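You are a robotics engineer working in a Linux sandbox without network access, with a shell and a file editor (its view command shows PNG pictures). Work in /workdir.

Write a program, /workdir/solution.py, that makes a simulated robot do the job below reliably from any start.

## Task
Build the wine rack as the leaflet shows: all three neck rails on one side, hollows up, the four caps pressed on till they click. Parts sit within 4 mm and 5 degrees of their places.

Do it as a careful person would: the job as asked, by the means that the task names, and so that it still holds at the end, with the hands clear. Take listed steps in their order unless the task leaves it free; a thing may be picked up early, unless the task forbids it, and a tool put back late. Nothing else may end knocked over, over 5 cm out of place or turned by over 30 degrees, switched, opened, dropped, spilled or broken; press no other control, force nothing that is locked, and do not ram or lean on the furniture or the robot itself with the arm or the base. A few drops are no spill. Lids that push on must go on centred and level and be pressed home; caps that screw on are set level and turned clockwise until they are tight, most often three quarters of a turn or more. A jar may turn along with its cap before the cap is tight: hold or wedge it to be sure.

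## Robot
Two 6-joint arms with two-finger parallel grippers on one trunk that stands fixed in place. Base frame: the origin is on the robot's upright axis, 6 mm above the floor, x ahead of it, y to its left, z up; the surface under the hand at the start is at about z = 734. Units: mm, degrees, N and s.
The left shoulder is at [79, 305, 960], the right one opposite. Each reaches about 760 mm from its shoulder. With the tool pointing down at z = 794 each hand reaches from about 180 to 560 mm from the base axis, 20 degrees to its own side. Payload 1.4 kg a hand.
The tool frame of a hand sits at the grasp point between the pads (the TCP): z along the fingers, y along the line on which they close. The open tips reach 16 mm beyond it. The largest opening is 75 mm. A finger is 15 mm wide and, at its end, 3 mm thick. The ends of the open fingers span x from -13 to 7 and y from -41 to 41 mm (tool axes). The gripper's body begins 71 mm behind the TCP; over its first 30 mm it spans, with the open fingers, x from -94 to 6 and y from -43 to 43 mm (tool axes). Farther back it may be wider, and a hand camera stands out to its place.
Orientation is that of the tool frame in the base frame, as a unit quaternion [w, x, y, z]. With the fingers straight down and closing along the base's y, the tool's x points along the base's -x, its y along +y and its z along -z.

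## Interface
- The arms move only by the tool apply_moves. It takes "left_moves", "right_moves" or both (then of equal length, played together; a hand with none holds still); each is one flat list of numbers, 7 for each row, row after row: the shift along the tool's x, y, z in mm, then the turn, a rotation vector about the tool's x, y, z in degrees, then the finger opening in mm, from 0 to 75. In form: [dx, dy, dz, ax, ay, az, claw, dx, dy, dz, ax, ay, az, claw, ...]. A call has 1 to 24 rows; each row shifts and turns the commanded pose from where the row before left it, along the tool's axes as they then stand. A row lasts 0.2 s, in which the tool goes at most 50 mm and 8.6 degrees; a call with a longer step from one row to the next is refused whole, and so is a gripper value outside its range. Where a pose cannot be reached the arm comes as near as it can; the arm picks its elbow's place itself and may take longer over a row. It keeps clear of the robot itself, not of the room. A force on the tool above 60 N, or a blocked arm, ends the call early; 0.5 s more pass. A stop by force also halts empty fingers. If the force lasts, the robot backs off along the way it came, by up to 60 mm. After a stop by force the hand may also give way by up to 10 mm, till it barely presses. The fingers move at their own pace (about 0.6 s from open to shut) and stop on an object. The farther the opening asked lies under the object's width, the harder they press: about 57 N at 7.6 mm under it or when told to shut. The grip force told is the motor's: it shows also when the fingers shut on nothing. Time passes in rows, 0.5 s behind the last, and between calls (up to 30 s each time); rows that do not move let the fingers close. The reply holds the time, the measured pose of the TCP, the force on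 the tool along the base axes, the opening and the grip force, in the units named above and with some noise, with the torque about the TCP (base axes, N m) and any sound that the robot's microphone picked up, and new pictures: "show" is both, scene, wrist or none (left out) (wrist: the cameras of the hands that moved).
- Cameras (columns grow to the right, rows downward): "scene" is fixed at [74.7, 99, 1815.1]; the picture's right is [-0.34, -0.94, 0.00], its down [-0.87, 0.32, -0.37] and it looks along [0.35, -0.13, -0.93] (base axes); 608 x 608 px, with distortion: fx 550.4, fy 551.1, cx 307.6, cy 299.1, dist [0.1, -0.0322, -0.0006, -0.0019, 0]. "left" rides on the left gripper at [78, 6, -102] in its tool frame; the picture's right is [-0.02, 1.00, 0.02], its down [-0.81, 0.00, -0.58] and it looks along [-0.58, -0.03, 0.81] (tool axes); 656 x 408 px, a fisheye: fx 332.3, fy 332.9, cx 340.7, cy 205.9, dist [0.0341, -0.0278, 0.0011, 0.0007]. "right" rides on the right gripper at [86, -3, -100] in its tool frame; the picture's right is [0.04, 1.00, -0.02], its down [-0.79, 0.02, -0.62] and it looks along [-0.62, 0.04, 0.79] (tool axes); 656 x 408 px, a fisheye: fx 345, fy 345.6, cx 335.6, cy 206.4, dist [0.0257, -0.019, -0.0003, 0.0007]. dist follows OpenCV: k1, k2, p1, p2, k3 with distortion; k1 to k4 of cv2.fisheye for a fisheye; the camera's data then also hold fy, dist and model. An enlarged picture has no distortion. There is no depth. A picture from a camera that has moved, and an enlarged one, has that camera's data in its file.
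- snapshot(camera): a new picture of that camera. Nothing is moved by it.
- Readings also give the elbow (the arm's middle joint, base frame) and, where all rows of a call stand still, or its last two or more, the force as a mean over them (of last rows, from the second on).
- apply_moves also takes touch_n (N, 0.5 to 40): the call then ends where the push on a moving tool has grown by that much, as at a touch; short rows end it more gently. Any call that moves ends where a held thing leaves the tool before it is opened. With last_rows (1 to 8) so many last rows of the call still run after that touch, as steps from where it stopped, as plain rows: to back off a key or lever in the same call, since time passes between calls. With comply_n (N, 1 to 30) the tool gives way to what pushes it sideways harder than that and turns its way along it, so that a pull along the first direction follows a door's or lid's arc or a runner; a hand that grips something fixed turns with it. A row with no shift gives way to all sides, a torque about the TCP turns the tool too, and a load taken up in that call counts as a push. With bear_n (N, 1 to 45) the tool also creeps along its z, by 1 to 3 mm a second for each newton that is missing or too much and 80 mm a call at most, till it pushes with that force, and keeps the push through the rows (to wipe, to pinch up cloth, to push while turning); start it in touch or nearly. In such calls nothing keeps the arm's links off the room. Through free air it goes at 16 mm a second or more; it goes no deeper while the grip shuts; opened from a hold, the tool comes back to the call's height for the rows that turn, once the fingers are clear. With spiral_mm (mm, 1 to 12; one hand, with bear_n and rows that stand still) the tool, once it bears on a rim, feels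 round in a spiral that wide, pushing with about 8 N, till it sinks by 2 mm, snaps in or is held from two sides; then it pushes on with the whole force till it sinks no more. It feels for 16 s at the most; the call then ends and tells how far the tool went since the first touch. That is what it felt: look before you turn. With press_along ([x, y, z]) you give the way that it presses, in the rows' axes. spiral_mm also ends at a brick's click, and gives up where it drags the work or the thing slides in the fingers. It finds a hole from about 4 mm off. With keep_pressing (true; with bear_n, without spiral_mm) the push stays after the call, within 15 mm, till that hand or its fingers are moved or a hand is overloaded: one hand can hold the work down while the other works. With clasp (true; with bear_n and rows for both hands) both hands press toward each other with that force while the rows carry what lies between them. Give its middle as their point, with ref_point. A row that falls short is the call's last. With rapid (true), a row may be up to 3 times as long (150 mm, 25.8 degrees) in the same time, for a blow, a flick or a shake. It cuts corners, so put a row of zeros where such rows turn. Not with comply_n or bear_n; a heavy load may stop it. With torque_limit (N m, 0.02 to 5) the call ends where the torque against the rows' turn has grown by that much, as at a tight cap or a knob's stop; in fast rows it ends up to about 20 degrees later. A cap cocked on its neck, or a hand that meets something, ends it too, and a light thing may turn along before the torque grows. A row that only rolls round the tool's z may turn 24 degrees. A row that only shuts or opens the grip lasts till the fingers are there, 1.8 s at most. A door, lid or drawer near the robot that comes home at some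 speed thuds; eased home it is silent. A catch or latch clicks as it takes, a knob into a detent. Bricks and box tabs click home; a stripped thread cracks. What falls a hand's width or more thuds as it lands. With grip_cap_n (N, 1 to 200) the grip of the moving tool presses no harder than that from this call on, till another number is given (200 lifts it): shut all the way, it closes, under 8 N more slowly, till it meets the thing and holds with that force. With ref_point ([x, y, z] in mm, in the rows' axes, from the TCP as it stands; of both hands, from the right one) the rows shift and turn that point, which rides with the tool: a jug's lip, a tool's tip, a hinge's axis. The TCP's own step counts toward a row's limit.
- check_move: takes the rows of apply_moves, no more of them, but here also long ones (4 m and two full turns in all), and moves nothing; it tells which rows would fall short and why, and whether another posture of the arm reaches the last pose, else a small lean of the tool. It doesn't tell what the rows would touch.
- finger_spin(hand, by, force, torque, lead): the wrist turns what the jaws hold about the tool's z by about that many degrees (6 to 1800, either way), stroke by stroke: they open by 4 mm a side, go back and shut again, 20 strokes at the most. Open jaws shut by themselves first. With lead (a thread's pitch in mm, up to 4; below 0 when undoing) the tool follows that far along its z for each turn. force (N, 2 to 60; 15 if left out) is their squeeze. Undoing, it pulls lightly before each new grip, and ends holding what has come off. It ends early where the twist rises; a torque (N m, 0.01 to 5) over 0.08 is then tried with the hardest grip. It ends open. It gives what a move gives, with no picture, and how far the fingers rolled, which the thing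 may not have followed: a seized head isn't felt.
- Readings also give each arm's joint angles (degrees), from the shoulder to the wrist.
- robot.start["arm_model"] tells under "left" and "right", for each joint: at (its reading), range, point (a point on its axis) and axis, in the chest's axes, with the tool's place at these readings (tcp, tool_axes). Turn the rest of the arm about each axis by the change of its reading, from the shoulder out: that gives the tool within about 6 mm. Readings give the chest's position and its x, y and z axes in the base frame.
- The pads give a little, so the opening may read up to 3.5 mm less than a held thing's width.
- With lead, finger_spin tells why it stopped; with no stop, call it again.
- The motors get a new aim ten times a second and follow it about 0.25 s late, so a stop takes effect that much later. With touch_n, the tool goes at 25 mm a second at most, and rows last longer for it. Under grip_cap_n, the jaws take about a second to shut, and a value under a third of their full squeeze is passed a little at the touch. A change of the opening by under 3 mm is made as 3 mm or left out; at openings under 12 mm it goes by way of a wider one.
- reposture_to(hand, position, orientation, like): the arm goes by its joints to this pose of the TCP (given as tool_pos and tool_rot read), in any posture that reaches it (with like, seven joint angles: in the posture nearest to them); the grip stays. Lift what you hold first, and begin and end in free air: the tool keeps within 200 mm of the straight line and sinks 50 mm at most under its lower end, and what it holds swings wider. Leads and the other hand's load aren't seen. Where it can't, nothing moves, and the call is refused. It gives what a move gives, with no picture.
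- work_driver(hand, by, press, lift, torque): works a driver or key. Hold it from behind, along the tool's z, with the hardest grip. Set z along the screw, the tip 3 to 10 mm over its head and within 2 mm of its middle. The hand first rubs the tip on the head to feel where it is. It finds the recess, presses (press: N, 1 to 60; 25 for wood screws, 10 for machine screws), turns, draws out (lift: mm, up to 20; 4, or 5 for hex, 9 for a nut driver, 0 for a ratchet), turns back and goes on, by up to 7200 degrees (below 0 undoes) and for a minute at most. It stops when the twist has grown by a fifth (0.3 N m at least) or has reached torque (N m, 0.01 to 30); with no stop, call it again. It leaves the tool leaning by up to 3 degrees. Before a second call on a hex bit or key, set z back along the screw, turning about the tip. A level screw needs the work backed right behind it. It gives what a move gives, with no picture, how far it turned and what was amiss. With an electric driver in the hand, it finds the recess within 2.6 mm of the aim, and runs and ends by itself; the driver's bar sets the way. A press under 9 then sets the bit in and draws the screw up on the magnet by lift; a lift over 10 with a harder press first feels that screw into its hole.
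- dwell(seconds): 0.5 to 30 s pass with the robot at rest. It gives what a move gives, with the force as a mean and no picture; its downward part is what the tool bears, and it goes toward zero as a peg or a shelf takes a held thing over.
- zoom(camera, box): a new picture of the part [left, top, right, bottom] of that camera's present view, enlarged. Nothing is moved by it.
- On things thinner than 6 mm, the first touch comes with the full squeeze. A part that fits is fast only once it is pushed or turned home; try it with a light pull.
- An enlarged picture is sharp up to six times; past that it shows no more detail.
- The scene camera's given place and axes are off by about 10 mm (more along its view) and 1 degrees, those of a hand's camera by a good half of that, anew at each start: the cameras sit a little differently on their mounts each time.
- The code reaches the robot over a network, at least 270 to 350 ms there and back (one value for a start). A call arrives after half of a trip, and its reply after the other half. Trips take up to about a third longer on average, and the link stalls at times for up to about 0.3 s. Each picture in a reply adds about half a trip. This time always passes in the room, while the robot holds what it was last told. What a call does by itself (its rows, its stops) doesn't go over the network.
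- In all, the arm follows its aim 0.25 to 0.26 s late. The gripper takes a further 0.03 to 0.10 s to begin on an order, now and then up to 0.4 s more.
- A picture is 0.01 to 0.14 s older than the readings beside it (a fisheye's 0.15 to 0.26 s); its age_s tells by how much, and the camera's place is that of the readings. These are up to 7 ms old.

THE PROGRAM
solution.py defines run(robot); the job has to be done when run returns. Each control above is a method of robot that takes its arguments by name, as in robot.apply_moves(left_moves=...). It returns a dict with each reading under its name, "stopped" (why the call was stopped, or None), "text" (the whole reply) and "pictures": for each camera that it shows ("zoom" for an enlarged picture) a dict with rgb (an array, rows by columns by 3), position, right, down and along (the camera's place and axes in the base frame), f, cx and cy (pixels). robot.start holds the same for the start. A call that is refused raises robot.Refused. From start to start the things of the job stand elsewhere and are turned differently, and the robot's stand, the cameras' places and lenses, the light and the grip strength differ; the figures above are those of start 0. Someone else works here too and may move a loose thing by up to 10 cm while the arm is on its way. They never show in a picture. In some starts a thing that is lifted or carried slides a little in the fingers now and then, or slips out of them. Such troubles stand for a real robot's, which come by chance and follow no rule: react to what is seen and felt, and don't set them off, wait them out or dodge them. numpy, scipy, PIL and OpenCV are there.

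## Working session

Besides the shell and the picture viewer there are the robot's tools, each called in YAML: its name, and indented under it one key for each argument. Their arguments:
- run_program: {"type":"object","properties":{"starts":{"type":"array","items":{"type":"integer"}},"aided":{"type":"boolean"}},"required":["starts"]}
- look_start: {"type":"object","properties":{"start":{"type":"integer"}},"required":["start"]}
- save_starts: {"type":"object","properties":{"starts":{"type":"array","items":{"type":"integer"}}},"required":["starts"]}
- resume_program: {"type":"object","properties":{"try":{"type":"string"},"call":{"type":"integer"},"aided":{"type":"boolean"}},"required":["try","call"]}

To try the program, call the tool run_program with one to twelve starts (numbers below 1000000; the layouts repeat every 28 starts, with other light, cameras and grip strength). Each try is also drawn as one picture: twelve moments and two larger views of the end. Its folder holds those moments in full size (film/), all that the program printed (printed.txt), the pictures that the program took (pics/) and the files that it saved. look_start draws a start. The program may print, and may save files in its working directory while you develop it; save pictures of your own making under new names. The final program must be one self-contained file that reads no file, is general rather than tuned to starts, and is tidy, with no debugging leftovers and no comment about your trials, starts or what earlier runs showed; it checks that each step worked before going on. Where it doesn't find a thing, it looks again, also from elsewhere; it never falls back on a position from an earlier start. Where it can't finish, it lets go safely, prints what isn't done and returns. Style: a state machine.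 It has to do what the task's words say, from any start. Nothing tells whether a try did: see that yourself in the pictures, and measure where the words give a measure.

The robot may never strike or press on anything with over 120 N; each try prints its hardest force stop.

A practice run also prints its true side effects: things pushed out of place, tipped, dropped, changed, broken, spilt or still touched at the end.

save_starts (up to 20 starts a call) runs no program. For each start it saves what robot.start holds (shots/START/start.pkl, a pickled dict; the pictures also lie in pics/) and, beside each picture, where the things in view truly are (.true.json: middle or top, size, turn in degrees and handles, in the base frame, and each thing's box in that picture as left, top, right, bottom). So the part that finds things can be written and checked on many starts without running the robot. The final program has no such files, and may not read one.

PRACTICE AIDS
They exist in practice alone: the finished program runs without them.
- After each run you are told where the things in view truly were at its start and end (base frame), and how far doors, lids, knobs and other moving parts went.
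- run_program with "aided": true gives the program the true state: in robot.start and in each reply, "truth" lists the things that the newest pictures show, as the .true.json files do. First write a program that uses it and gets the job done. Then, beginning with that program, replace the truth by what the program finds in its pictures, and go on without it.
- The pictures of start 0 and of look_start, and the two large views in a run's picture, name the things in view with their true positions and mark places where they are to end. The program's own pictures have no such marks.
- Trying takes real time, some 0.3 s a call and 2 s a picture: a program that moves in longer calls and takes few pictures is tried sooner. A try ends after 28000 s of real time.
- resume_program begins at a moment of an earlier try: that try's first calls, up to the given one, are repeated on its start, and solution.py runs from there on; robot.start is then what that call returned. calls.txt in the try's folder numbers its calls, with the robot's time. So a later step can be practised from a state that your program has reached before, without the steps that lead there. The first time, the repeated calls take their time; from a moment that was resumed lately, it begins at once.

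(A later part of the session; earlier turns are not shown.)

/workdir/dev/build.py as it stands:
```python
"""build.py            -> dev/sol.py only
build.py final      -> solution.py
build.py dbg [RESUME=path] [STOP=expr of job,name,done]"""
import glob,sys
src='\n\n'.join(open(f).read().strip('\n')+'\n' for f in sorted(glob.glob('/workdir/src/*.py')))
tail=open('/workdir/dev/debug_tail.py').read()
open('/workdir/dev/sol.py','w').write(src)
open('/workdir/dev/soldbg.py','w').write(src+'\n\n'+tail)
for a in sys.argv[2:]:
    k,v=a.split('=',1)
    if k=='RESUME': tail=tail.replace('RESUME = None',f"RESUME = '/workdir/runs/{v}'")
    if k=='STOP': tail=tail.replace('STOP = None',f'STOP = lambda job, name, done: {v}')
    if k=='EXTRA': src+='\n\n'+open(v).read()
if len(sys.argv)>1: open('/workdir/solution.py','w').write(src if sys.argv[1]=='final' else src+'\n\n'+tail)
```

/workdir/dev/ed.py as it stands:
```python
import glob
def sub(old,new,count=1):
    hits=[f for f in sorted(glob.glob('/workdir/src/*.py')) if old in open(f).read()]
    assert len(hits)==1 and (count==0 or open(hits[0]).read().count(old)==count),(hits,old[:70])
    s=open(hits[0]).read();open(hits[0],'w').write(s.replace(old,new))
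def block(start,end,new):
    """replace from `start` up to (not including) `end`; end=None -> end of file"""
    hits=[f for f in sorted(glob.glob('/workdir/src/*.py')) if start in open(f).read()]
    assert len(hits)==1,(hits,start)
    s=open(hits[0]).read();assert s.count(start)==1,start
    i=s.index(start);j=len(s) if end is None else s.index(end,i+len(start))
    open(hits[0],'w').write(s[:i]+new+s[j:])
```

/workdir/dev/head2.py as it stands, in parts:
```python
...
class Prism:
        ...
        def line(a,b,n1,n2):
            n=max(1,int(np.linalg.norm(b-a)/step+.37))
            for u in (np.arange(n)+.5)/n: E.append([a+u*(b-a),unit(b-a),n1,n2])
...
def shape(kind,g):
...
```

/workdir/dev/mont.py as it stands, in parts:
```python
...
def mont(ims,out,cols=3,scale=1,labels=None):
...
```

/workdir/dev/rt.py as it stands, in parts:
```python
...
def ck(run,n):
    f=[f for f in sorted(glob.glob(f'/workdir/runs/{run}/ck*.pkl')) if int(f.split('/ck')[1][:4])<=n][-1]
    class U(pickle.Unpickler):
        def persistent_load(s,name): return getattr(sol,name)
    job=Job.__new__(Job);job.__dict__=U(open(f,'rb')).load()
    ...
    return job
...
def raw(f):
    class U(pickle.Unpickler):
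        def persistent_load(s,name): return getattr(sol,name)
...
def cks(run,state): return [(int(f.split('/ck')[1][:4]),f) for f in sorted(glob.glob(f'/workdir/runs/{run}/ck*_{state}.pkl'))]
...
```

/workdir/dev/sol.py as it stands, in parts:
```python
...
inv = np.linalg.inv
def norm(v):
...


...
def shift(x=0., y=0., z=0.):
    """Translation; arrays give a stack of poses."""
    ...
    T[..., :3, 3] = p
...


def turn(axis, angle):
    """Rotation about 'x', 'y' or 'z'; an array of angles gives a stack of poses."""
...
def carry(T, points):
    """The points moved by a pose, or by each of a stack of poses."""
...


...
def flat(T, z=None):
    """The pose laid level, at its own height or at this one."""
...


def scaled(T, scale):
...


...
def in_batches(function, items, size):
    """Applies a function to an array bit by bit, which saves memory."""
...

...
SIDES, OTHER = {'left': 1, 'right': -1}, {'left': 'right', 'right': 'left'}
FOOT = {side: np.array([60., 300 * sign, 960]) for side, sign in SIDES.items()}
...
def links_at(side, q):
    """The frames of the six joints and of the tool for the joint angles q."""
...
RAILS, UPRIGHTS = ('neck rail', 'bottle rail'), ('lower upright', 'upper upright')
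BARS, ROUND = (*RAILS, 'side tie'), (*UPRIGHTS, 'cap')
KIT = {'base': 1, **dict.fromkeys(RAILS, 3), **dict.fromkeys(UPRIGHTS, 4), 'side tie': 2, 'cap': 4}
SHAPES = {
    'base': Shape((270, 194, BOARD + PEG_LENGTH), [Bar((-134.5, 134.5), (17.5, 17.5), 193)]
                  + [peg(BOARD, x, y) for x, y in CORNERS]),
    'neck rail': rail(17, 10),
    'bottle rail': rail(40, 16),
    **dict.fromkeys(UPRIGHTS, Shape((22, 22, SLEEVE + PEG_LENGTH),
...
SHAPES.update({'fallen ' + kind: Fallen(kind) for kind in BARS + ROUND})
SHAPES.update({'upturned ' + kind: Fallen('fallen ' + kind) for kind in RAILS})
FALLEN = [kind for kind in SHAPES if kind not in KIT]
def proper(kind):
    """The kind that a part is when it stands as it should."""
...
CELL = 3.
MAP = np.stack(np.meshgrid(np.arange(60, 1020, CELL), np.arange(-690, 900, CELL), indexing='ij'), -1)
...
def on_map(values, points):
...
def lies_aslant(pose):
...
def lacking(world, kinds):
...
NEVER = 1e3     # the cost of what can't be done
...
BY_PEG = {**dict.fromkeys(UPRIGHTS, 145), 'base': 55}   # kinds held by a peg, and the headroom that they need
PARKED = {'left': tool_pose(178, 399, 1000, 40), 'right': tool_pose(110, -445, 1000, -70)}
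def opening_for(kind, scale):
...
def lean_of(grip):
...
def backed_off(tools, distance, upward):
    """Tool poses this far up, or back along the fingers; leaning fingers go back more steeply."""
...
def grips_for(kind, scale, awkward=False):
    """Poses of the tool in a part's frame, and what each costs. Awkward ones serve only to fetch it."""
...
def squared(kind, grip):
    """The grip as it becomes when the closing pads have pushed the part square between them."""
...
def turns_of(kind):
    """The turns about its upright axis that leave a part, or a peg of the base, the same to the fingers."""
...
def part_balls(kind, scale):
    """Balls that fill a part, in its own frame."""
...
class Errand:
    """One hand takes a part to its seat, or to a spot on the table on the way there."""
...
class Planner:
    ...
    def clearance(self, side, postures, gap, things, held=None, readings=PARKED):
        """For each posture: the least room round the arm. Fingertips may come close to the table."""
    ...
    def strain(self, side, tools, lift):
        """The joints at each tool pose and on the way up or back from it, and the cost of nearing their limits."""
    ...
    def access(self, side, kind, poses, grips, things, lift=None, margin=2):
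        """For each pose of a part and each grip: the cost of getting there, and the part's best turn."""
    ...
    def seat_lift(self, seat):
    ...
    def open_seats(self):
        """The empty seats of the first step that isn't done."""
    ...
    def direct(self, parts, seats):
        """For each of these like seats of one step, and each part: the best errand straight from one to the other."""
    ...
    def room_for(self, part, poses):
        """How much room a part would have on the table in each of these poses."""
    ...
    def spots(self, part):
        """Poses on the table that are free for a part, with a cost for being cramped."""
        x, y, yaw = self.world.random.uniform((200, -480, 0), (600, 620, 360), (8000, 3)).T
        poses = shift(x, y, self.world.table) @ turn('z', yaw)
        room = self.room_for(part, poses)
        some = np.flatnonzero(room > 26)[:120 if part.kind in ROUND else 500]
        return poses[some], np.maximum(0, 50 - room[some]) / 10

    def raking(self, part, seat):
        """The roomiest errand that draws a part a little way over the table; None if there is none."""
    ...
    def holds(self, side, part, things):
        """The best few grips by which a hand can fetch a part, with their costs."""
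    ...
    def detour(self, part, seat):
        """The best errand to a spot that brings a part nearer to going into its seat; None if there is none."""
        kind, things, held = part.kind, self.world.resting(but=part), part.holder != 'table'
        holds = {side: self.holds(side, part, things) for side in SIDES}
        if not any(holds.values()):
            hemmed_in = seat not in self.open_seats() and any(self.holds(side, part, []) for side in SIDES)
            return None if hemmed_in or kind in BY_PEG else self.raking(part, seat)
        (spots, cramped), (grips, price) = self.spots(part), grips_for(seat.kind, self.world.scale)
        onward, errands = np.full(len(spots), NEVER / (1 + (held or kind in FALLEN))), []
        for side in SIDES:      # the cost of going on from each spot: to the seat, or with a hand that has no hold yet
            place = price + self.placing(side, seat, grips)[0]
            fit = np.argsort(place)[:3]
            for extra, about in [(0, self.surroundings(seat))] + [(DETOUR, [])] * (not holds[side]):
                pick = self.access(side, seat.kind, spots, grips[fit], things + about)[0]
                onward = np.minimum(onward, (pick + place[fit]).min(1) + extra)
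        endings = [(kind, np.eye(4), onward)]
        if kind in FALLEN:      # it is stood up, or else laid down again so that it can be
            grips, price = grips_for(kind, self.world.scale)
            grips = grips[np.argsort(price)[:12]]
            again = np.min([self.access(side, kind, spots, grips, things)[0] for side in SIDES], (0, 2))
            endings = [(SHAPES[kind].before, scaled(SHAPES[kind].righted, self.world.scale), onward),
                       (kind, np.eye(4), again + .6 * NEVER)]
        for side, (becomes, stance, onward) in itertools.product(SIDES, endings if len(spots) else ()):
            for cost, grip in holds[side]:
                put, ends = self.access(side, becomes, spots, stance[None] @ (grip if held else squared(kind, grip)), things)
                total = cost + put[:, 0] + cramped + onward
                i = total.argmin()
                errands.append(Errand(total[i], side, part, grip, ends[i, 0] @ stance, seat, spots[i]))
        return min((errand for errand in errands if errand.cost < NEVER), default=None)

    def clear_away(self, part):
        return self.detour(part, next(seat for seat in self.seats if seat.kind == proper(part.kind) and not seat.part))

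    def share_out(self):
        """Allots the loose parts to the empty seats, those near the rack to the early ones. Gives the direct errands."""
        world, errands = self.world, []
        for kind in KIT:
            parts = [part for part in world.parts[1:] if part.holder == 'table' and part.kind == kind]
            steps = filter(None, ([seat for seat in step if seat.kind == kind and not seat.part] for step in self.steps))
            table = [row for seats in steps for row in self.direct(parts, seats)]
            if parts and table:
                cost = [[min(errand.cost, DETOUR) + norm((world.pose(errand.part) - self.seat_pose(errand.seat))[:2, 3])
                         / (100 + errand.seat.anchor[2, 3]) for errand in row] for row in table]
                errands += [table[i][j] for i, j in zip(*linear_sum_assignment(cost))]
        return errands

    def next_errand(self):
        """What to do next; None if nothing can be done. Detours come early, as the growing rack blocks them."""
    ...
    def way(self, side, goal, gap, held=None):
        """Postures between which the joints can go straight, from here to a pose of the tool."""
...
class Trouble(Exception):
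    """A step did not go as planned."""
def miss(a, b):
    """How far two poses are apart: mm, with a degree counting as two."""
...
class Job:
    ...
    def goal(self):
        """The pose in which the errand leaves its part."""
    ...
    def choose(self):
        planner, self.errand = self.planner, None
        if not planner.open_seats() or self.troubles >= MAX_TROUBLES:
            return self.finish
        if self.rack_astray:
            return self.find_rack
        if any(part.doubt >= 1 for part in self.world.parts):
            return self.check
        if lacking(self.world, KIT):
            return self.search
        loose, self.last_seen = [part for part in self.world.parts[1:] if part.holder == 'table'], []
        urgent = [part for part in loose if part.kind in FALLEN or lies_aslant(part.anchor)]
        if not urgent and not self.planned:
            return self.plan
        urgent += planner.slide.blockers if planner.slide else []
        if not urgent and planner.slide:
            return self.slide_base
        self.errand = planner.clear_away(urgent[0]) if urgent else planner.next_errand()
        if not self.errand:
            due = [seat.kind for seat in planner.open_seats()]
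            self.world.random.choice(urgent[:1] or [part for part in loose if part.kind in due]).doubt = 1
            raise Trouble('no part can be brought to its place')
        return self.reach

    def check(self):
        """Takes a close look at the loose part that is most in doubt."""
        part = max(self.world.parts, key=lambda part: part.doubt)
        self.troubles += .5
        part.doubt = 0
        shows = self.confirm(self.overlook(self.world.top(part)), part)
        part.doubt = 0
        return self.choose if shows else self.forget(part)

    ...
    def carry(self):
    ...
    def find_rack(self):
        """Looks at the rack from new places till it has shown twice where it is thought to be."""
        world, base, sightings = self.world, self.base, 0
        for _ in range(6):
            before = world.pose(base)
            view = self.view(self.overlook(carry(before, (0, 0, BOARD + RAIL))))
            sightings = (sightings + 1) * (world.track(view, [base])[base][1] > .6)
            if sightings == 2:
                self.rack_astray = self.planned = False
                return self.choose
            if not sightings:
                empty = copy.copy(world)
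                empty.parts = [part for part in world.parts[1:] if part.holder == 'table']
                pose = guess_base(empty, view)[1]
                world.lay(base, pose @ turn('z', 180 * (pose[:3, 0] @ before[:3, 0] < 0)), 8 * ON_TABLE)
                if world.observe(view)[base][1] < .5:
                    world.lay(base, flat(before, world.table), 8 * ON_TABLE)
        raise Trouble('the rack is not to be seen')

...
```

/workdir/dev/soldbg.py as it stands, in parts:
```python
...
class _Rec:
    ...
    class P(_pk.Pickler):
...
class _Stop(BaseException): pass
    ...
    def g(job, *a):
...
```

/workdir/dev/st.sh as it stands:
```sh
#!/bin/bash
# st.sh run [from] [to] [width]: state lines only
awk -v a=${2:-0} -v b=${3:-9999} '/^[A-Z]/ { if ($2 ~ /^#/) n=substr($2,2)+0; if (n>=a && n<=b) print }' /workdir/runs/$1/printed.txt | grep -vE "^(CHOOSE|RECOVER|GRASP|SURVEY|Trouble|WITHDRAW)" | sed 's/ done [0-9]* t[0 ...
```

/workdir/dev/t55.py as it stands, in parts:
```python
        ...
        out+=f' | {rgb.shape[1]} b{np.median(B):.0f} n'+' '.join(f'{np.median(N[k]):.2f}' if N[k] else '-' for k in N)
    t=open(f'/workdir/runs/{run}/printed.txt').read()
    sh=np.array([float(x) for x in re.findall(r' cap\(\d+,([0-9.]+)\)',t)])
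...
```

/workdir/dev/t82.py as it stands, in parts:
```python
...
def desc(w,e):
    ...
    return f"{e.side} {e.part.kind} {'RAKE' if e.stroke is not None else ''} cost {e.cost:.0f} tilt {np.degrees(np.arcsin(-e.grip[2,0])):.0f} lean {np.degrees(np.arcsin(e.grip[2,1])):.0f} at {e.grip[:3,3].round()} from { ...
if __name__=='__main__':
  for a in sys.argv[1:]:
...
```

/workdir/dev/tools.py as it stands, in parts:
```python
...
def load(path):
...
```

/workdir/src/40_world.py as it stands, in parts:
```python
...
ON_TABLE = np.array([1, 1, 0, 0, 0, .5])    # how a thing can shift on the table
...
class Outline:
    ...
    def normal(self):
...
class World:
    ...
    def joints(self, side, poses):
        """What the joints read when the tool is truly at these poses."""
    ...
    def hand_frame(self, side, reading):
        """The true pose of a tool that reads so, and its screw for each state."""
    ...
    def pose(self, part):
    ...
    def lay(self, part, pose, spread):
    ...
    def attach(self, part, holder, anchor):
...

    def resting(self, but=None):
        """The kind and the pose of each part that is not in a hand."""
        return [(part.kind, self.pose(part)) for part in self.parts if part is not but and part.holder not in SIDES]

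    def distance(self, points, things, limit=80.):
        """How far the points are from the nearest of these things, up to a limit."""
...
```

```bash
cd /workdir/dev; grep -h -m3 'cost 4[0-9][0-9]' ../runs/030_start192/printed.txt | cut -c1-170; cat > t83.py <<'EOF'
from t82 import *
j=ck('040_start222',89);w=j.world;P=j.planner;p=w.parts[-1]
e=P.clear_away(p);w.lay(p,e.spot,ON_TABLE);th=w.resting(but=p)
print(w.pose(p)[:2].round(2))
for s in SIDES: print(s,[(round(c),g[:3,3].round(),lean_of(g).round()) for c,g in P.holds(s,p,th)],len(P.holds(s,p,[])))
print(desc(w,P.raking(p,e.seat)),len(P.spots(p)[0]))
j=ck('028_start192',70);w=j.world;P=j.planner;p=min(w.parts[1:],key=lambda p:norm(w.pose(p)[:2,3]-(764,-156)));th=w.resting(but=p);print(w.pose(p)[:2,3])
for s in SIDES: print(s,[(round(c),g[:3,3].round(),lean_of(g).round()) for c,g in P.holds(s,p,th)],len(P.holds(s,p,[])))
print(desc(w,P.raking(p,P.seats[-1])),len(P.spots(p)[0]))
EOF
python t83.py
```

```text
[[ -0.07   1.     0.   165.02]
 [ -1.    -0.07   0.   376.91]]
left [] 6
right [] 0
NONE 36
[ 764.48 -156.19]
left [] 0
right [] 0
NONE 120
```

```bash
cd /workdir/dev; bash st.sh 030_start192 0 2000 170 | grep -B1 -A2 RAKE | head -8;  bash st.sh 028_start192 0 2000 170 | grep -B1 -A1 'lean -[345]0' | head -5; ls ../runs/028_start192 | grep choose | tr '\n' ' '
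```

```text
REACH #403 right cap cost 504 tilt -19 lean -50 at [6.4 20.0 23.6] from [764.6 -156.3 731.8] to spot [734.1 -189.4 731.8]
RAKE #411 
REACH #424 right cap cost 17 tilt 40 lean -24 at [-9.3 -3.6 23.4] from [745.7 -174.5 731.8] to spot [488.4 -461.8 731.8]
CARRY #439 
RELEASE #398 
REACH #403 right cap cost 504 tilt -19 lean -50 at [6.4 20.0 23.6] from [764.6 -156.3 731.8] to spot [734.1 -189.4 731.8]
TROUBLE stopped in row 8 (right hand): the arm was blocked (hand on something outside); the commanded pose is now the measured one ['reach', 'reach_for', 'travel', 'follo
ck0037_choose.pkl ck0058_choose.pkl ck0084_choose.pkl ck0112_choose.pkl ck0147_choose.pkl ck0174_choose.pkl ck0203_choose.pkl ck0238_choose.pkl ck0263_choose.pkl ck0288_choose.pkl ck0315_choose.pkl ck0347_choose.pkl ck0374_choose.pkl ck0403_choose.pkl ck0409_choose.pkl ck0415_choose.pkl ck0418_choose.pkl ck0424_choose.pkl ck0453_choose.pkl ck0488_choose.pkl ck0495_choose.pkl ck0522_choose.pkl 
```

```bash
cd /workdir/dev; cat > e9.py <<'EOF'
from ed import *
block('''        loose, self.last_seen = [part''','''    def check(self):''','''        self.last_seen = []
        upset = [part for part in self.world.loose() if part.kind in FALLEN or lies_aslant(part.anchor)]
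        self.errand = next(filter(None, map(planner.clear_away, upset)), None)
        if self.errand:
            return self.reach
        if not self.planned:
            return self.plan
        if planner.slide and not planner.slide.blockers:
            return self.slide_base
        self.errand = planner.clear_away(planner.slide.blockers[0]) if planner.slide else planner.next_errand()
        return self.reach if self.errand else self.make_room

    def make_room(self):
        """No part that is due can be fetched: one of them gets a closer look, and a neighbour is moved out of its way."""
        world, planner, kinds = self.world, self.planner, [seat.kind for seat in self.planner.open_seats()]
        due = planner.slide.blockers if planner.slide else [part for part in world.loose() if proper(part.kind) in kinds]
        part = world.random.choice(due)
        part.doubt = 1
        self.errand = next(filter(None, map(planner.clear_away, planner.neighbours(part))), None)
        if not self.errand:
            raise Trouble(f'the {part.kind} cannot be fetched')
        self.troubles += 1
        return self.reach

''')
sub('''    def resting(self, but=None):''','''    def loose(self):
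        return [part for part in self.parts[1:] if part.holder == 'table']

    def resting(self, but=None):''')
sub('''[part for part in world.parts[1:] if part.holder == 'table' and part.kind == kind]''','''[part for part in world.loose() if part.kind == kind]''')
sub('''[part for part in world.parts[1:] if part.holder == 'table']''','''world.loose()''')
sub('''            table = [row for seats in steps for row in self.direct(parts, seats)]
            if parts and table:''','''            table = [row for seats in steps for row in self.direct(parts, seats)][:len(parts)]
            if table:''')
sub('''    def share_out(self):''','''    def neighbours(self, part):
        """The loose parts that may keep the hand from this one, the nearest first."""
        world = self.world
        points = carry(world.pose(part), part_balls(part.kind, world.scale)[:, :3])
        gaps = {other: world.distance(points, [(other.kind, world.pose(other))], 150.).min() for other in world.loose()}
        return sorted((other for other in gaps if other is not part and gaps[other] < 150), key=gaps.get)

    def share_out(self):''')
EOF
python e9.py; python build.py; python t82.py 028_192:403:764,-156; cat t14.py; python - <<'EOF'
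import glob
L={}
for r in sorted(glob.glob('/workdir/runs/0[234]*_start*')):
    k,n=r.split('/')[-1].split('_start')
    if int(k) in(28,32,33,37,40) and glob.glob(r+'/ck003[5-9]_choose.pkl'): L.setdefault(int(n)%28,[]).append(k+'_'+n)
print(len(L),sorted(set(range(28))-set(L)))
EOF
```

```text
028_192:403:764,-156 right cap RAKE cost 498 tilt -19 lean -50 at [ 7. 21. 24.] from [ 765. -156.] to [ 734. -189.] q [  19.   89.   36.   -3.    8. -111.] 0s
028_192:403:764,-156 right cap  cost 14 tilt 42 lean -20 at [-8. -4. 22.] from [ 734. -189.] to [ 498. -471.] q [  7.  78.  41.  15. -21. -53.] 3s
from tools import *
def tiltof(g): return round(np.degrees(np.arcsin(np.clip(-g[2,0],-1,1)))),round(np.degrees(np.arcsin(g[2,1]))),round(g[0,3])
for n in map(int,sys.argv[1:]):
  try:
    w,room=pickle.load(open(f'nw{n}.pkl','rb'));pl=Planner(w,room,leaflet());t=time.time();log=[]
    for h in SIDES: w.moved(h,PARKED[h])
    def sethand(h,T): w.readings[h]=links_at(h,w.joints(h,T))[6]
    def do(e):
        k=e.part.kind;T=w.pose(e.part)@e.grip;o=opening_for(k,w.scale);lift=pl.seat_lift(e.seat) if e.spot is None else 12
        log.append(f"{'' if e.spot is None else '~'}{k[0]}{e.side[0].upper()}{e.cost:.0f}{'' if e.spot is None else tiltof(e.grip)}".replace(' ','') if e.cost>5 or e.spot is not None else '.')
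        e.part.detours+=1
        if e.raking:
            log[-1]='RAKE'+log[-1];pl.way(e.side,backed_off(T,50,False),0);w.lay(e.part,e.spot,0);return
        g=squared(k,e.grip)
        a=pl.way(e.side,backed_off(T,50,k in BY_PEG),o);sethand(e.side,shift(z=40 if k in UPRIGHTS else 12)@T);w.attach(e.part,e.side,inv(g))
        goal=(pl.seat_pose(e.seat) if e.spot is None else e.spot)@e.turn
        b=pl.way(e.side,shift(z=lift)@goal@g,o-15,e.part);sethand(e.side,goal@g)
        if e.spot is None: w.attach(e.part,w.parts[0],e.seat.anchor@e.turn);e.seat.part=e.part
        else: w.lay(e.part,goal,0)
        pl.way(e.side,w.hand_frame(e.side,PARKED[e.side])[0],o);w.readings[e.side]=PARKED[e.side]
    pl.plan_slide();m=pl.slide;B=w.pose(w.parts[0]);log.append(f'{time.time()-t:.0f}s')
    if m:
        log.append(f'move {B[:2,3].round()} {heading(B)%180:.0f} -> {m.sweep[-1][:2,3].round()} {heading(m.sweep[-1])%180:.0f}');B=m.sweep[-1]
        for p in m.blockers: do(pl.clear_away(p))
        w.lay(w.parts[0],B,0);pl.slide=None
    log.append('|')
    while not all(s.part for s in pl.seats):
        do(pl.next_errand())
        if len(log)>45: raise Trouble('loop')
    print(n,round(time.time()-t),' '.join(log).replace(' .','.'),flush=True)
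  except Exception as ex:
    import traceback
    pickle.dump(pl,open(f'/tmp/fail{n}.pkl','wb'))
    print(n,' '.join(log),'EXC',repr(ex),[f.lineno for f in traceback.extract_tb(ex.__traceback__)],flush=True)
28 []
```

```bash
cd /workdir/dev; cat > t85.py <<'EOF'
from rt import *
for run in sum((runs(p) for p in '028 032 033 037 040'.split()),[]):
    txt=open(f'/workdir/runs/{run}/printed.txt').read()
    for c,f in cks(run,'search')[:3]:
        d=raw(f);nx=[x for x in cks(run,'choose') if x[0]>c]
        if not nx or d['last_seen'] is None or not len(d['last_seen']): continue
        w=raw(nx[0][1])['world'];p=w.parts[-1];a=np.array(d['last_seen']).reshape(-1,2)[-1];b=w.pose(p)[:2,3]
        i=txt.index(f'SEARCH #{c} ');slip='left the tool' in txt[i-900:i]
        print(run[:4]+run[9:],c,'SLIP' if slip else '',p.kind,a.round(),(b-a).round(),'LACK' if lacking(w,KIT) else '')
EOF
python t85.py
```

```text
028_184 131  side tie [ 178. -109.] [-0. -0.] 
028_184 213  side tie [ 174. -109.] [ 17. -61.] 
028_184 246 SLIP side tie [ 216. -165.] [-12.   4.] 
028_185 609  cap [244.  93.] [-0. -0.] 
028_185 638  cap [244.  94.] [ 0. -1.] 
028_185 664  cap [244.  94.] [-1. -2.] 
028_186 537  side tie [ 235. -224.] [ -1. -14.] 
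028_192 409  cap [ 765. -156.] [-2. -6.] 
028_192 418  upper upright [ 584. -323.] [3. 6.] 
028_192 495  upper upright [ 583. -271.] [-258. -164.] LACK
028_193 407  cap [369. 149.] [ 238. -363.] LACK
028_193 449  cap [369. 149.] [ 238. -363.] LACK
032_197 441  upper upright [ 444. -338.] [-82.  78.] 
032_201 137  cap [231.  70.] [1. 0.] 
032_202 441  cap [ 561. -321.] [-243.  -97.] LACK
032_202 479  cap [ 561. -321.] [-243.  -97.] LACK
032_203 50  cap [364. -41.] [32. 45.] 
032_204 270  neck rail [337. 217.] [ 8. 23.] 
033_201 631 SLIP cap [497. 485.] [   6. -292.] LACK
033_207 300  bottle rail [542. 514.] [12. 27.] 
033_209 71  neck rail [654. 325.] [-24. -89.] 
033_209 80  neck rail [630. 235.] [22. 91.] 
033_209 642  side tie [ 367. -244.] [ -5. -83.] 
033_212 97  neck rail [295. 470.] [-5. 69.] 
037_210 120  cap [153. 353.] [104.  22.] 
037_214 288 SLIP neck rail [378. 410.] [-8. 10.] 
037_214 306 SLIP cap [416. 401.] [ 158. -347.] LACK
037_215 91  fallen cap [659.  60.] [-213.  -34.] 
037_218 148  cap [ 596. -171.] [ 84. -44.] 
037_221 198 SLIP bottle rail [410. 331.] [-3. 23.] 
040_222 83 SLIP fallen neck rail [204. 408.] [-55. -34.] 
040_224 201 SLIP cap [502. 190.] [-280. -321.] LACK
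040_224 206 SLIP bottle rail [502. 190.] [-4. 13.] 
040_225 43  cap [317.  46.] [40. 55.] 
040_225 542 SLIP bottle rail [396. 348.] [-15.  16.] 
040_230 97  cap [717. -56.] [16.  3.] 
040_230 238  cap [732. -53.] [-218. -369.] LACK
040_230 246  cap [732. -53.] [-2.  1.] 
```

```bash
cd /workdir/dev; cat > t84.py <<'EOF'
# planner Monte-Carlo with one slip-out and one push: t84.py seed layouts...
from t82 import *
import traceback
L={}
for r in sorted(glob.glob('/workdir/runs/0[2345]*_start*')):
    k,n=r.split('/')[-1].split('_start')
    if (int(k) in(28,32,33,37) or int(k)>=40) and glob.glob(r+'/ck003[5-9]_choose.pkl') and (k,n) not in(('040','226'),('032','197'),('032','202')): L.setdefault(int(n)%28,[]).append(r.split('/')[-1])
def tiltof(g): return round(np.degrees(np.arcsin(np.clip(-g[2,0],-1,1)))),round(np.degrees(np.arcsin(g[2,1]))),round(g[0,3])
def sim(lay,seed):
    rng=np.random.default_rng([lay,seed]);run=L[lay][-1-seed%len(L[lay])];j=ck(run,39);w=j.world;P=j.planner;log=[];t=time.time();j.last_seen=[];w.random=np.random.default_rng(seed)
    S=dict(rails=0,n=0,slip=rng.integers(1,8),push=rng.integers(1,22))
    def sethand(h,T): w.readings[h]=links_at(h,w.joints(h,T))[6]
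    def free(p,T,m):
        pts=carry(T,part_balls(p.kind,w.scale)[:,:3])
        return min(w.distance(pts,w.resting(but=p)).min(),*(on_map(v,pts).min() for v in(P.room.holder,P.room.tall,P.room.rim)))>SHAPES[p.kind].size[1]/2*w.scale+m
    def reach():
        e=j.errand;p=e.part;k=p.kind;T=w.pose(p)@e.grip;o=opening_for(k,w.scale);lift=P.seat_lift(e.seat) if e.spot is None else 11;T0=w.pose(p);S['n']+=1
        if S['n']>70: raise RuntimeError('loop')
        O=OTHER[e.side]
        if miss(w.readings[O],PARKED[O])>20: P.way(O,w.hand_frame(O,PARKED[O])[0],o);w.readings[O]=PARKED[O]
        P.way(e.side,backed_off(T,50,k in BY_PEG),o*(e.stroke is None));sethand(e.side,backed_off(T,50,k in BY_PEG))
        if S['n']>=S['push'] and k not in UPRIGHTS:
            for _ in range(50):
                a=rng.uniform(0,6.3);N=shift(*rng.uniform(20,100)*np.array([np.cos(a),np.sin(a)]))@T0
                if free(p,N,5) and N[0,3]>min(190,T0[0,3]) and min(norm(N[:2,3]-f[:2]) for f in FOOT.values())<650:
                    S['push']=99;log.append(f'PUSH({k},{N[:2,3].round()})');w.lay(p,N,0);j.planned=False;j.troubles+=1;return j.choose
        log.append(f"{'' if e.spot is None else '~'}{k[0]}{e.side[0].upper()}{e.cost:.0f}" if e.cost>16 or e.spot is not None else '.')
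        if e.stroke is not None: log[-1]='RAKE'+k[0];w.lay(p,e.spot,0)
        else:
            g=squared(k,e.grip);sethand(e.side,shift(z=40 if k in UPRIGHTS else 11)@T);w.attach(p,e.side,inv(g));S['rails']+=k in RAILS
            if S['rails']==S['slip'] and k in RAILS:
                sethand(e.side,shift(z=60)@T if np.isfinite(w.joints(e.side,shift(z=60)@T)).all() and lean_of(e.grip)<20 else backed_off(T,50,False));w.lay(p,T0,0)
                for _ in range(50):
                    p.kind=rng.choice(['','fallen ','fallen ','upturned '],p=[.3,.3,.3,.1])+k;p.kind=str(p.kind);N=shift(*rng.normal(0,15,2))@T0@turn('z',rng.normal(0,5)+180*rng.integers(2))
                    if free(p,N,1): w.lay(p,N,0);break
                else: p.kind=k
                log.append(f'SLIP({p.kind},{w.pose(p)[:2,3].round()})');j.planned=False;j.troubles+=2;p.troubles=p.detours=0;return j.choose
            try: P.way(e.side,shift(z=lift)@j.goal()@g,o-15,p)
            except Trouble: w.lay(p,T0,0);log.append('CARRY');raise
            G=j.goal()
            if e.spot is None: w.attach(p,j.base,e.seat.anchor@e.turn);e.seat.part=p
            elif e.turn[2,2]<.99: w.lay(p,flat(G@scaled(SHAPES[k].pose,w.scale),w.table),0);p.kind=SHAPES[k].before
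            else:
                w.lay(p,flat(G,w.table),0)
                if P.slide and p in P.slide.blockers: P.slide.blockers.remove(p)
            sethand(e.side,backed_off(G@g,25,e.spot is None or k in BY_PEG))
        p.detours+=e.spot is not None;j.troubles=0 if e.spot is None else j.troubles+(p.detours>3);return j.choose
    def slide(): w.lay(j.base,P.slide.sweep[-1],0);P.slide=None;log.append('|');return j.choose
    def check():
        for p in w.parts: p.doubt=0
        j.troubles+=.5;return j.choose
    j.reach,j.slide_base,j.check,j.finish=reach,slide,check,None;st=j.choose
    try:
        while st:
            try: st=st()
            except Trouble as x:
                log.append('!'+str(x)[-14:].replace(' ','_'));j.troubles+=1;st=j.choose
                if j.errand: j.errand.part.troubles+=1
                else: j.planned=False
    except Exception as x: log.append('EXC '+repr(x)+str([f.name for f in traceback.extract_tb(x.__traceback__)][-3:]))
    ok=not P.open_seats()
    if not ok: pickle.dump(P,open(f'/tmp/fail{lay}_{seed}.pkl','wb'))
    log=[l for i,l in enumerate(log) if l=='.' or l!=log[i-1]]
    print('ok  ' if ok else 'FAIL',lay,seed,f'{time.time()-t:.0f}s',' '.join(log).replace(' .','.')[:260],flush=True)
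if __name__=='__main__':
    for lay in map(int,sys.argv[2:]): sim(lay,int(sys.argv[1]))
EOF
(nohup python t84.py 0 $(seq 0 27) > m0.txt 2>&1 &); (nohup python t84.py 1 $(seq 27 -1 0) > m1.txt 2>&1 &); sleep 560; cat m0.txt m1.txt | cut -c1-200
```

```text
ok   0 0 64s ~cR1 | ~sR5. ~bR10........... PUSH(bottle rail,[524. 326.]). SLIP(bottle rail,[516. 331.])........
ok   1 0 101s ~cR1 |. ~bL18...... SLIP(upturned neck rail,[464. 338.]) PUSH(upturned neck rail,[443. 331.]) ~uL2 ~fL507..............
FAIL 2 0 0s 
ok   3 0 73s | ~sR4 PUSH(cap,[644. -38.]). ~nL16............ SLIP(fallen neck rail,[423. 454.]) ~fL6........
ok   4 0 120s ~sR1 | ~cL3. ~bL14............ SLIP(fallen neck rail,[432. 456.]) ~fL509. PUSH(bottle rail,[451. 404.]).......
ok   5 0 70s | ~sL12 ~cR17............. SLIP(fallen neck rail,[551. 411.]) ~fL13 PUSH(neck rail,[463. 481.])........
ok   6 0 60s | ~cR21. ~nL12...... SLIP(fallen bottle rail,[319. 314.]) ~fL8. PUSH(neck rail,[558. 311.]).............
ok   27 1 76s | ~cL15. SLIP(fallen neck rail,[228. 391.]) ~fL10. ~bL6..... PUSH(neck rail,[280. 446.])..............
FAIL 26 1 105s | ~nL34 ~cL17 ~cR4............ PUSH(neck rail,[215. 440.]). SLIP(fallen neck rail,[181. 420.]) ~fL610 ~fL601 ~fL600
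ok   25 1 82s PUSH(side tie,[278.  20.]) ~sR0 | ~nL10 ~cR13....... SLIP(fallen neck rail,[459. 346.]) ~fL505...... ~nL11........
ok   24 1 70s ~nL2 | ~cR16. SLIP(neck rail,[501. 376.]). ~bL10...... PUSH(bottle rail,[414. 368.]).. RAKEc ~cR14...........
ok   23 1 84s ~nL3 ~cR1 | ~sL12 ~cR3........ SLIP(fallen bottle rail,[418. 440.]) ~fL7..... PUSH(neck rail,[544. 475.])........
ok   22 1 86s ~nL3 ~cR1 | ~cR4. ~nL11 PUSH(neck rail,[ 348. -230.])............ SLIP(fallen bottle rail,[605. 345.]) ~fL7........
```

```bash
cd /workdir/dev; sleep 575; cat m0.txt m1.txt | grep -c ok
```

```text
24
```

```bash
cd /workdir/dev; sleep 575; cat m0.txt m1.txt | grep -c ok
```

```text
37
```

```bash
cd /workdir/dev; sleep 570; cat m0.txt m1.txt | grep -c ok; cat m0.txt m1.txt | grep -E 'FAIL|!' | cut -c1-280
```

```text
47
FAIL 2 0 0s 
FAIL 7 0 83s ~bL2 ~sR2 ~cR2 | ~nL10 ~bL27. ~bL24...... SLIP(fallen neck rail,[485. 310.]) PUSH(fallen neck rail,[471. 350.]) ~fL603 ~fR602 ~fR603 ~fR602 ~fR603 ~fR602 ~fR603 ~fR602
ok   8 0 144s | ~nL7 ~nL49 ~nR29 ~cR18 ~cR20. PUSH(bottle rail,[456. 384.])...... SLIP(bottle rail,[549. 334.]).. ~bL12....... CARRY !ay_for_the_arm......
ok   10 0 137s ~nR13 ~bL12 ~sR7 ~cR4........ SLIP(bottle rail,[517. 295.])........ PUSH(side tie,[ 205. -248.]) !ay_for_the_arm ~sL11.....
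FAIL 23 0 39s ~nL4 SLIP(fallen neck rail,[243. 267.]) ~fL604 ~fL602 ~fL603 ~fL602 ~fL604 ~fL605 ~fL604 ~fL603 ~cR1 PUSH(fallen neck rail,[242. 336.])
FAIL 26 1 105s | ~nL34 ~cL17 ~cR4............ PUSH(neck rail,[215. 440.]). SLIP(fallen neck rail,[181. 420.]) ~fL610 ~fL601 ~fL600
FAIL 8 1 90s | ~nR16 ~nL26 ~cR14 PUSH(cap,[ 700. -231.]) ~cR7. ~uR0 ~nR9 ~nL5. SLIP(upturned neck rail,[ 573. -307.]) ~uR603 ~uR602 ~uR603 ~uR602 ~uR603
FAIL 4 1 69s | ~sR8 ~cL3 ~cL7. ~bL13...... SLIP(fallen neck rail,[388. 486.]) ~fL601 ~fL600 ~fL601 PUSH(fallen neck rail,[407. 513.]) ~fL600 ~fL601
FAIL 2 1 0s 
```

```bash
cd /workdir/dev; cat > t86.py <<'EOF'
from t82 import *
for n in '7_0 23_0 26_1 8_1 4_1'.split():
    P=pickle.load(open(f'/tmp/fail{n}.pkl','rb'));w=P.world;p=[p for p in w.parts if p.kind in FALLEN][0];th=w.resting(but=p);k=p.kind;t=time.time()
    x,y,yaw=w.random.uniform((180,-520,0),(680,660,360),(60000,3)).T;S=shift(x,y,w.table)@turn('z',yaw);r=in_batches(lambda s:P.room_for(p,s),S,8000)
    o=[];S2=S[r>20][:1500];r2=r[r>20][:1500]
    for side in SIDES:
        G,pr=grips_for(k,w.scale);st=scaled(SHAPES[k].righted,w.scale);sel=[i for i in range(len(G)) if i%3==0][::3]
        put=P.access(side,SHAPES[k].before,S2,st@G[sel],th)[0]<NEVER
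        o.append(f"{side} {put.sum(0)} r>26:{(put.any(1)&(r2>26)).sum()} x<600:{(put.any(1)&(r2>26)&(S2[:,0,3]<600)).sum()} mean{S2[put.any(1)][:,:2,3].mean(0).round() if put.any() else ''}")
    print(n,k,f's{w.scale:.2f}',(r>26).sum(),(r>20).sum(),*o,f'{time.time()-t:.0f}s')
EOF
python t86.py
```

```text
7_0 fallen neck rail s1.01 1680 2156 left [0 5] r>26:3 x<600:0 mean[651. 115.] right [0 0] r>26:0 x<600:0 mean 2s
23_0 fallen neck rail s1.08 38 89 left [0 0] r>26:0 x<600:0 mean right [0 0] r>26:0 x<600:0 mean 3s
26_1 fallen neck rail s1.07 2579 3338 left [0 0] r>26:0 x<600:0 mean right [ 0 55] r>26:55 x<600:0 mean[654.  63.] 2s
8_1 upturned neck rail s1.04 1884 2551 left [  0 104] r>26:58 x<600:47 mean[492. 364.] right [  0 163] r>26:131 x<600:0 mean[ 657. -152.] 2s
4_1 fallen neck rail s1.01 2671 3445 left [0 6] r>26:2 x<600:0 mean[666. 487.] right [0 8] r>26:6 x<600:0 mean[ 665. -132.] 2s
```

```bash
cd /workdir/dev; cat > t87.py <<'EOF'
from t82 import *
def plan_img(P,marks=()):
    w=P.world;R=P.room;im=np.full(MAP.shape[:2]+(3,),255,np.uint8);im[R.rim>0]=(200,230,200);im[R.holder<0]=(200,170,120);im[R.tall<0]=(120,120,120);im[R.wall<0]=(60,60,60);im[(MAP[...,0]<156)&(abs(MAP[...,1])<460)]//=2
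    im=cv2.resize(im,None,fx=1.2,fy=1.2);px=lambda p:((p[...,:2]-MAP[0,0])/CELL*1.2)[...,::-1].astype(np.int32)
    for k,T in w.resting(): cv2.fillConvexPoly(im,cv2.convexHull(px(carry(T,SHAPES[k].box*w.scale))),(255,140,0) if k in FALLEN else (230,200,120) if k=='base' else (140,70,30))
    for a,b,c in marks: cv2.line(im,tuple(px(a)),tuple(px(b)),c);cv2.circle(im,tuple(px(a)),2,c,-1)
    return np.ascontiguousarray(im[::-1,::-1])
if __name__=='__main__':
  ims=[]
  for n in '7_0 23_0 26_1 4_1'.split():
    P=pickle.load(open(f'/tmp/fail{n}.pkl','rb'));w=P.world;p=[p for p in w.parts if p.kind in FALLEN][0];th=w.resting(but=p);k=p.kind
    x,y,yaw=w.random.uniform((180,-520,0),(680,660,360),(60000,3)).T;S=shift(x,y,w.table)@turn('z',yaw);r=in_batches(lambda s:P.room_for(p,s),S,8000);S=S[r>20][:600];M=[]
    G,pr=grips_for(k,w.scale);g=scaled(SHAPES[k].righted,w.scale)@G[pr.argmin()]
    for side in SIDES:
        T=(S[:,None]@turns_of(k)@g).reshape(-1,4,4);q,c=P.strain(side,T,None);ok=c<NEVER
        a,b=(P.clearance(side,q[ok].reshape(-1,6),opening_for(k,w.scale),t).reshape(-1,3).min(1) for t in([],th))
        print(n,side,len(T),ok.sum(),(a>2).sum(),(b>2).sum(),a.max().round(1))
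        M+=[(t[:3,3],t[:3,3]-40*t[:3,2],(0,160,0) if y>2 else (0,0,255) if x>2 else (255,0,0)) for t,x,y in zip(T[ok],a,b)]
    ims.append(plan_img(P,M))
  mont(ims,'/workdir/v/a.png',2,1,list(range(4)))
EOF
python t87.py
```

```text
7_0 left 1200 248 0 0 -1.3
7_0 right 1200 358 0 0 -1.3
23_0 left 178 4 0 0 -70.1
23_0 right 178 33 0 0 -15.0
26_1 left 1200 208 0 0 -1.0
26_1 right 1200 250 0 0 -1.0
4_1 left 1200 212 0 0 -1.3
4_1 right 1200 237 0 0 -1.3
```

View /workdir/v/a.png

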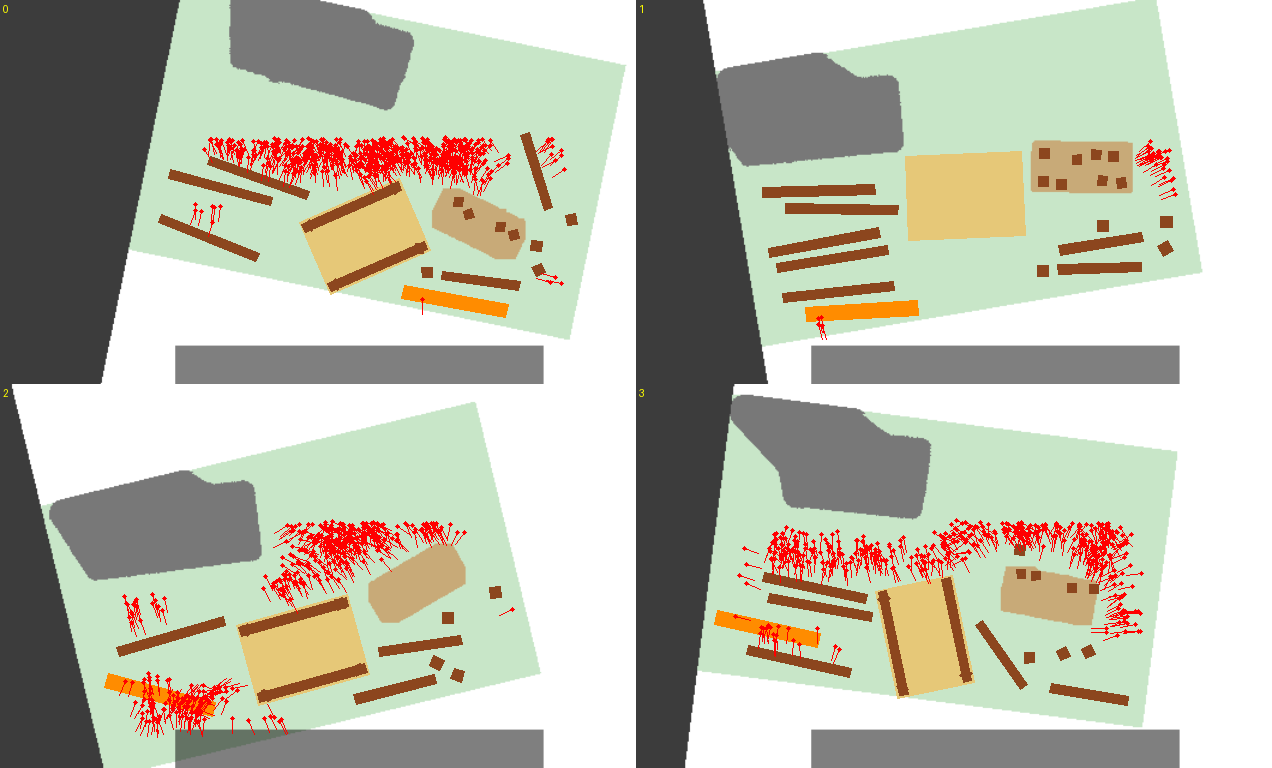

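```bash
cd /workdir/dev; cat > e10.py <<'EOF'
from ed import *
block('''        endings = [(kind, np.eye(4), onward)]''','''    def clear_away(''','''        endings = [(kind, np.eye(4), onward)]
        if kind in FALLEN:      # it is stood up, or else laid down again so that it can be
            endings = [(SHAPES[kind].before, scaled(SHAPES[kind].righted, self.world.scale), onward)]
            if held or part.detours < 3 and all(cost > 4 for side in SIDES for cost, _ in holds[side]):
                grips, price = grips_for(kind, self.world.scale)
                again = [self.access(side, kind, spots, grips[np.argsort(price)[:12]], things)[0] for side in SIDES]
                endings.append((kind, np.eye(4), np.min(again, (0, 2)) + .6 * NEVER))
        for side, (becomes, stance, onward) in itertools.product(SIDES, endings if len(spots) else ()):
            for cost, grip in holds[side]:      # in standing a part up, the lower finger may rest on the table
                tool = shift(z=5 * (becomes != kind)) @ stance @ (grip if held else squared(kind, grip))
                put, ends = self.access(side, becomes, spots, tool[None], things)
                total = cost + put[:, 0] + cramped + onward
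                i = total.argmin()
                errands.append(Errand(total[i], side, part, grip, ends[i, 0] @ stance, seat, spots[i]))
        return min((errand for errand in errands if errand.cost < NEVER), default=None)

''')
sub('''        onward, errands = np.full(len(spots), NEVER / (1 + (held or kind in FALLEN))), []
''','''        onward, errands = NEVER / (1 + (held or kind in FALLEN)) + np.abs(spots[:, 0, 3] - 400) / 20, []
''')
sub('''        x, y, yaw = self.world.random.uniform((200, -480, 0), (600, 620, 360), (8000, 3)).T
''','''        far = 660 if part.kind in FALLEN else 600
        x, y, yaw = self.world.random.uniform((200, -480, 0), (far, 620, 360), (12000, 3)).T
''')
sub("shift(z=5 * (becomes != kind))","shift(z=5 * (becomes != kind and proper(kind) in BARS))")
sub("# in standing a part up,","# in standing a bar up,")
EOF
python e10.py; python build.py; pkill -f t84.py; sed -i "s/('032','202'))/('032','202'),('032','198'))/" t84.py; python - <<'EOF'
import sys;sys.argv=['x']
from t84 import *
print(L[2]);j=ck('032_start198',39);print(j.troubles,len(j.world.parts),j.planner.open_seats()[:1]==[],j.rack_astray)
EOF
(python t84.py 0 7 23 > m0.txt 2>&1 & python t84.py 1 26 8 4 > m1.txt 2>&1; wait); cat m0.txt m1.txt
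```

```text
ok   7 0 95s ~bL2 ~sR2 ~cR2 | ~nL12 ~bL42. ~bL24...... SLIP(fallen neck rail,[485. 310.]) PUSH(fallen neck rail,[471. 350.]) ~fL518 ~nL11..............
ok   23 0 123s ~nL3 SLIP(fallen neck rail,[243. 267.]) ~fR523 ~cR1 | ~sL8 ~cR1............ PUSH(neck rail,[554. 479.]). ~nL9.......
ok   26 1 121s | ~nL33 ~cL17 ~cR4............ PUSH(neck rail,[215. 440.]). SLIP(fallen neck rail,[181. 420.]) ~fL610. ~fL7.......
ok   8 1 169s | ~nR16 ~nL26 ~bL13 PUSH(cap,[646. -87.]) ~cR25 ~cR20 ~cL3 ~cL4. ~cL2 ~nR7 ~nL11 SLIP(fallen neck rail,[412. 363.]) ~fL507 ~nL8...................
ok   4 1 112s | ~sR7 ~cL3 ~cL7. ~bL13...... SLIP(fallen neck rail,[388. 486.]) ~fL516 ~nL8....... PUSH(bottle rail,[431. 444.]).......Traceback (most recent call last):
  File "<stdin>", line 3, in <module>
KeyError: 2
```

```bash
cd /workdir/dev; python build.py dbg; rm -rf src_041; cp -r ../src src_041
```

```text
(no output)
```

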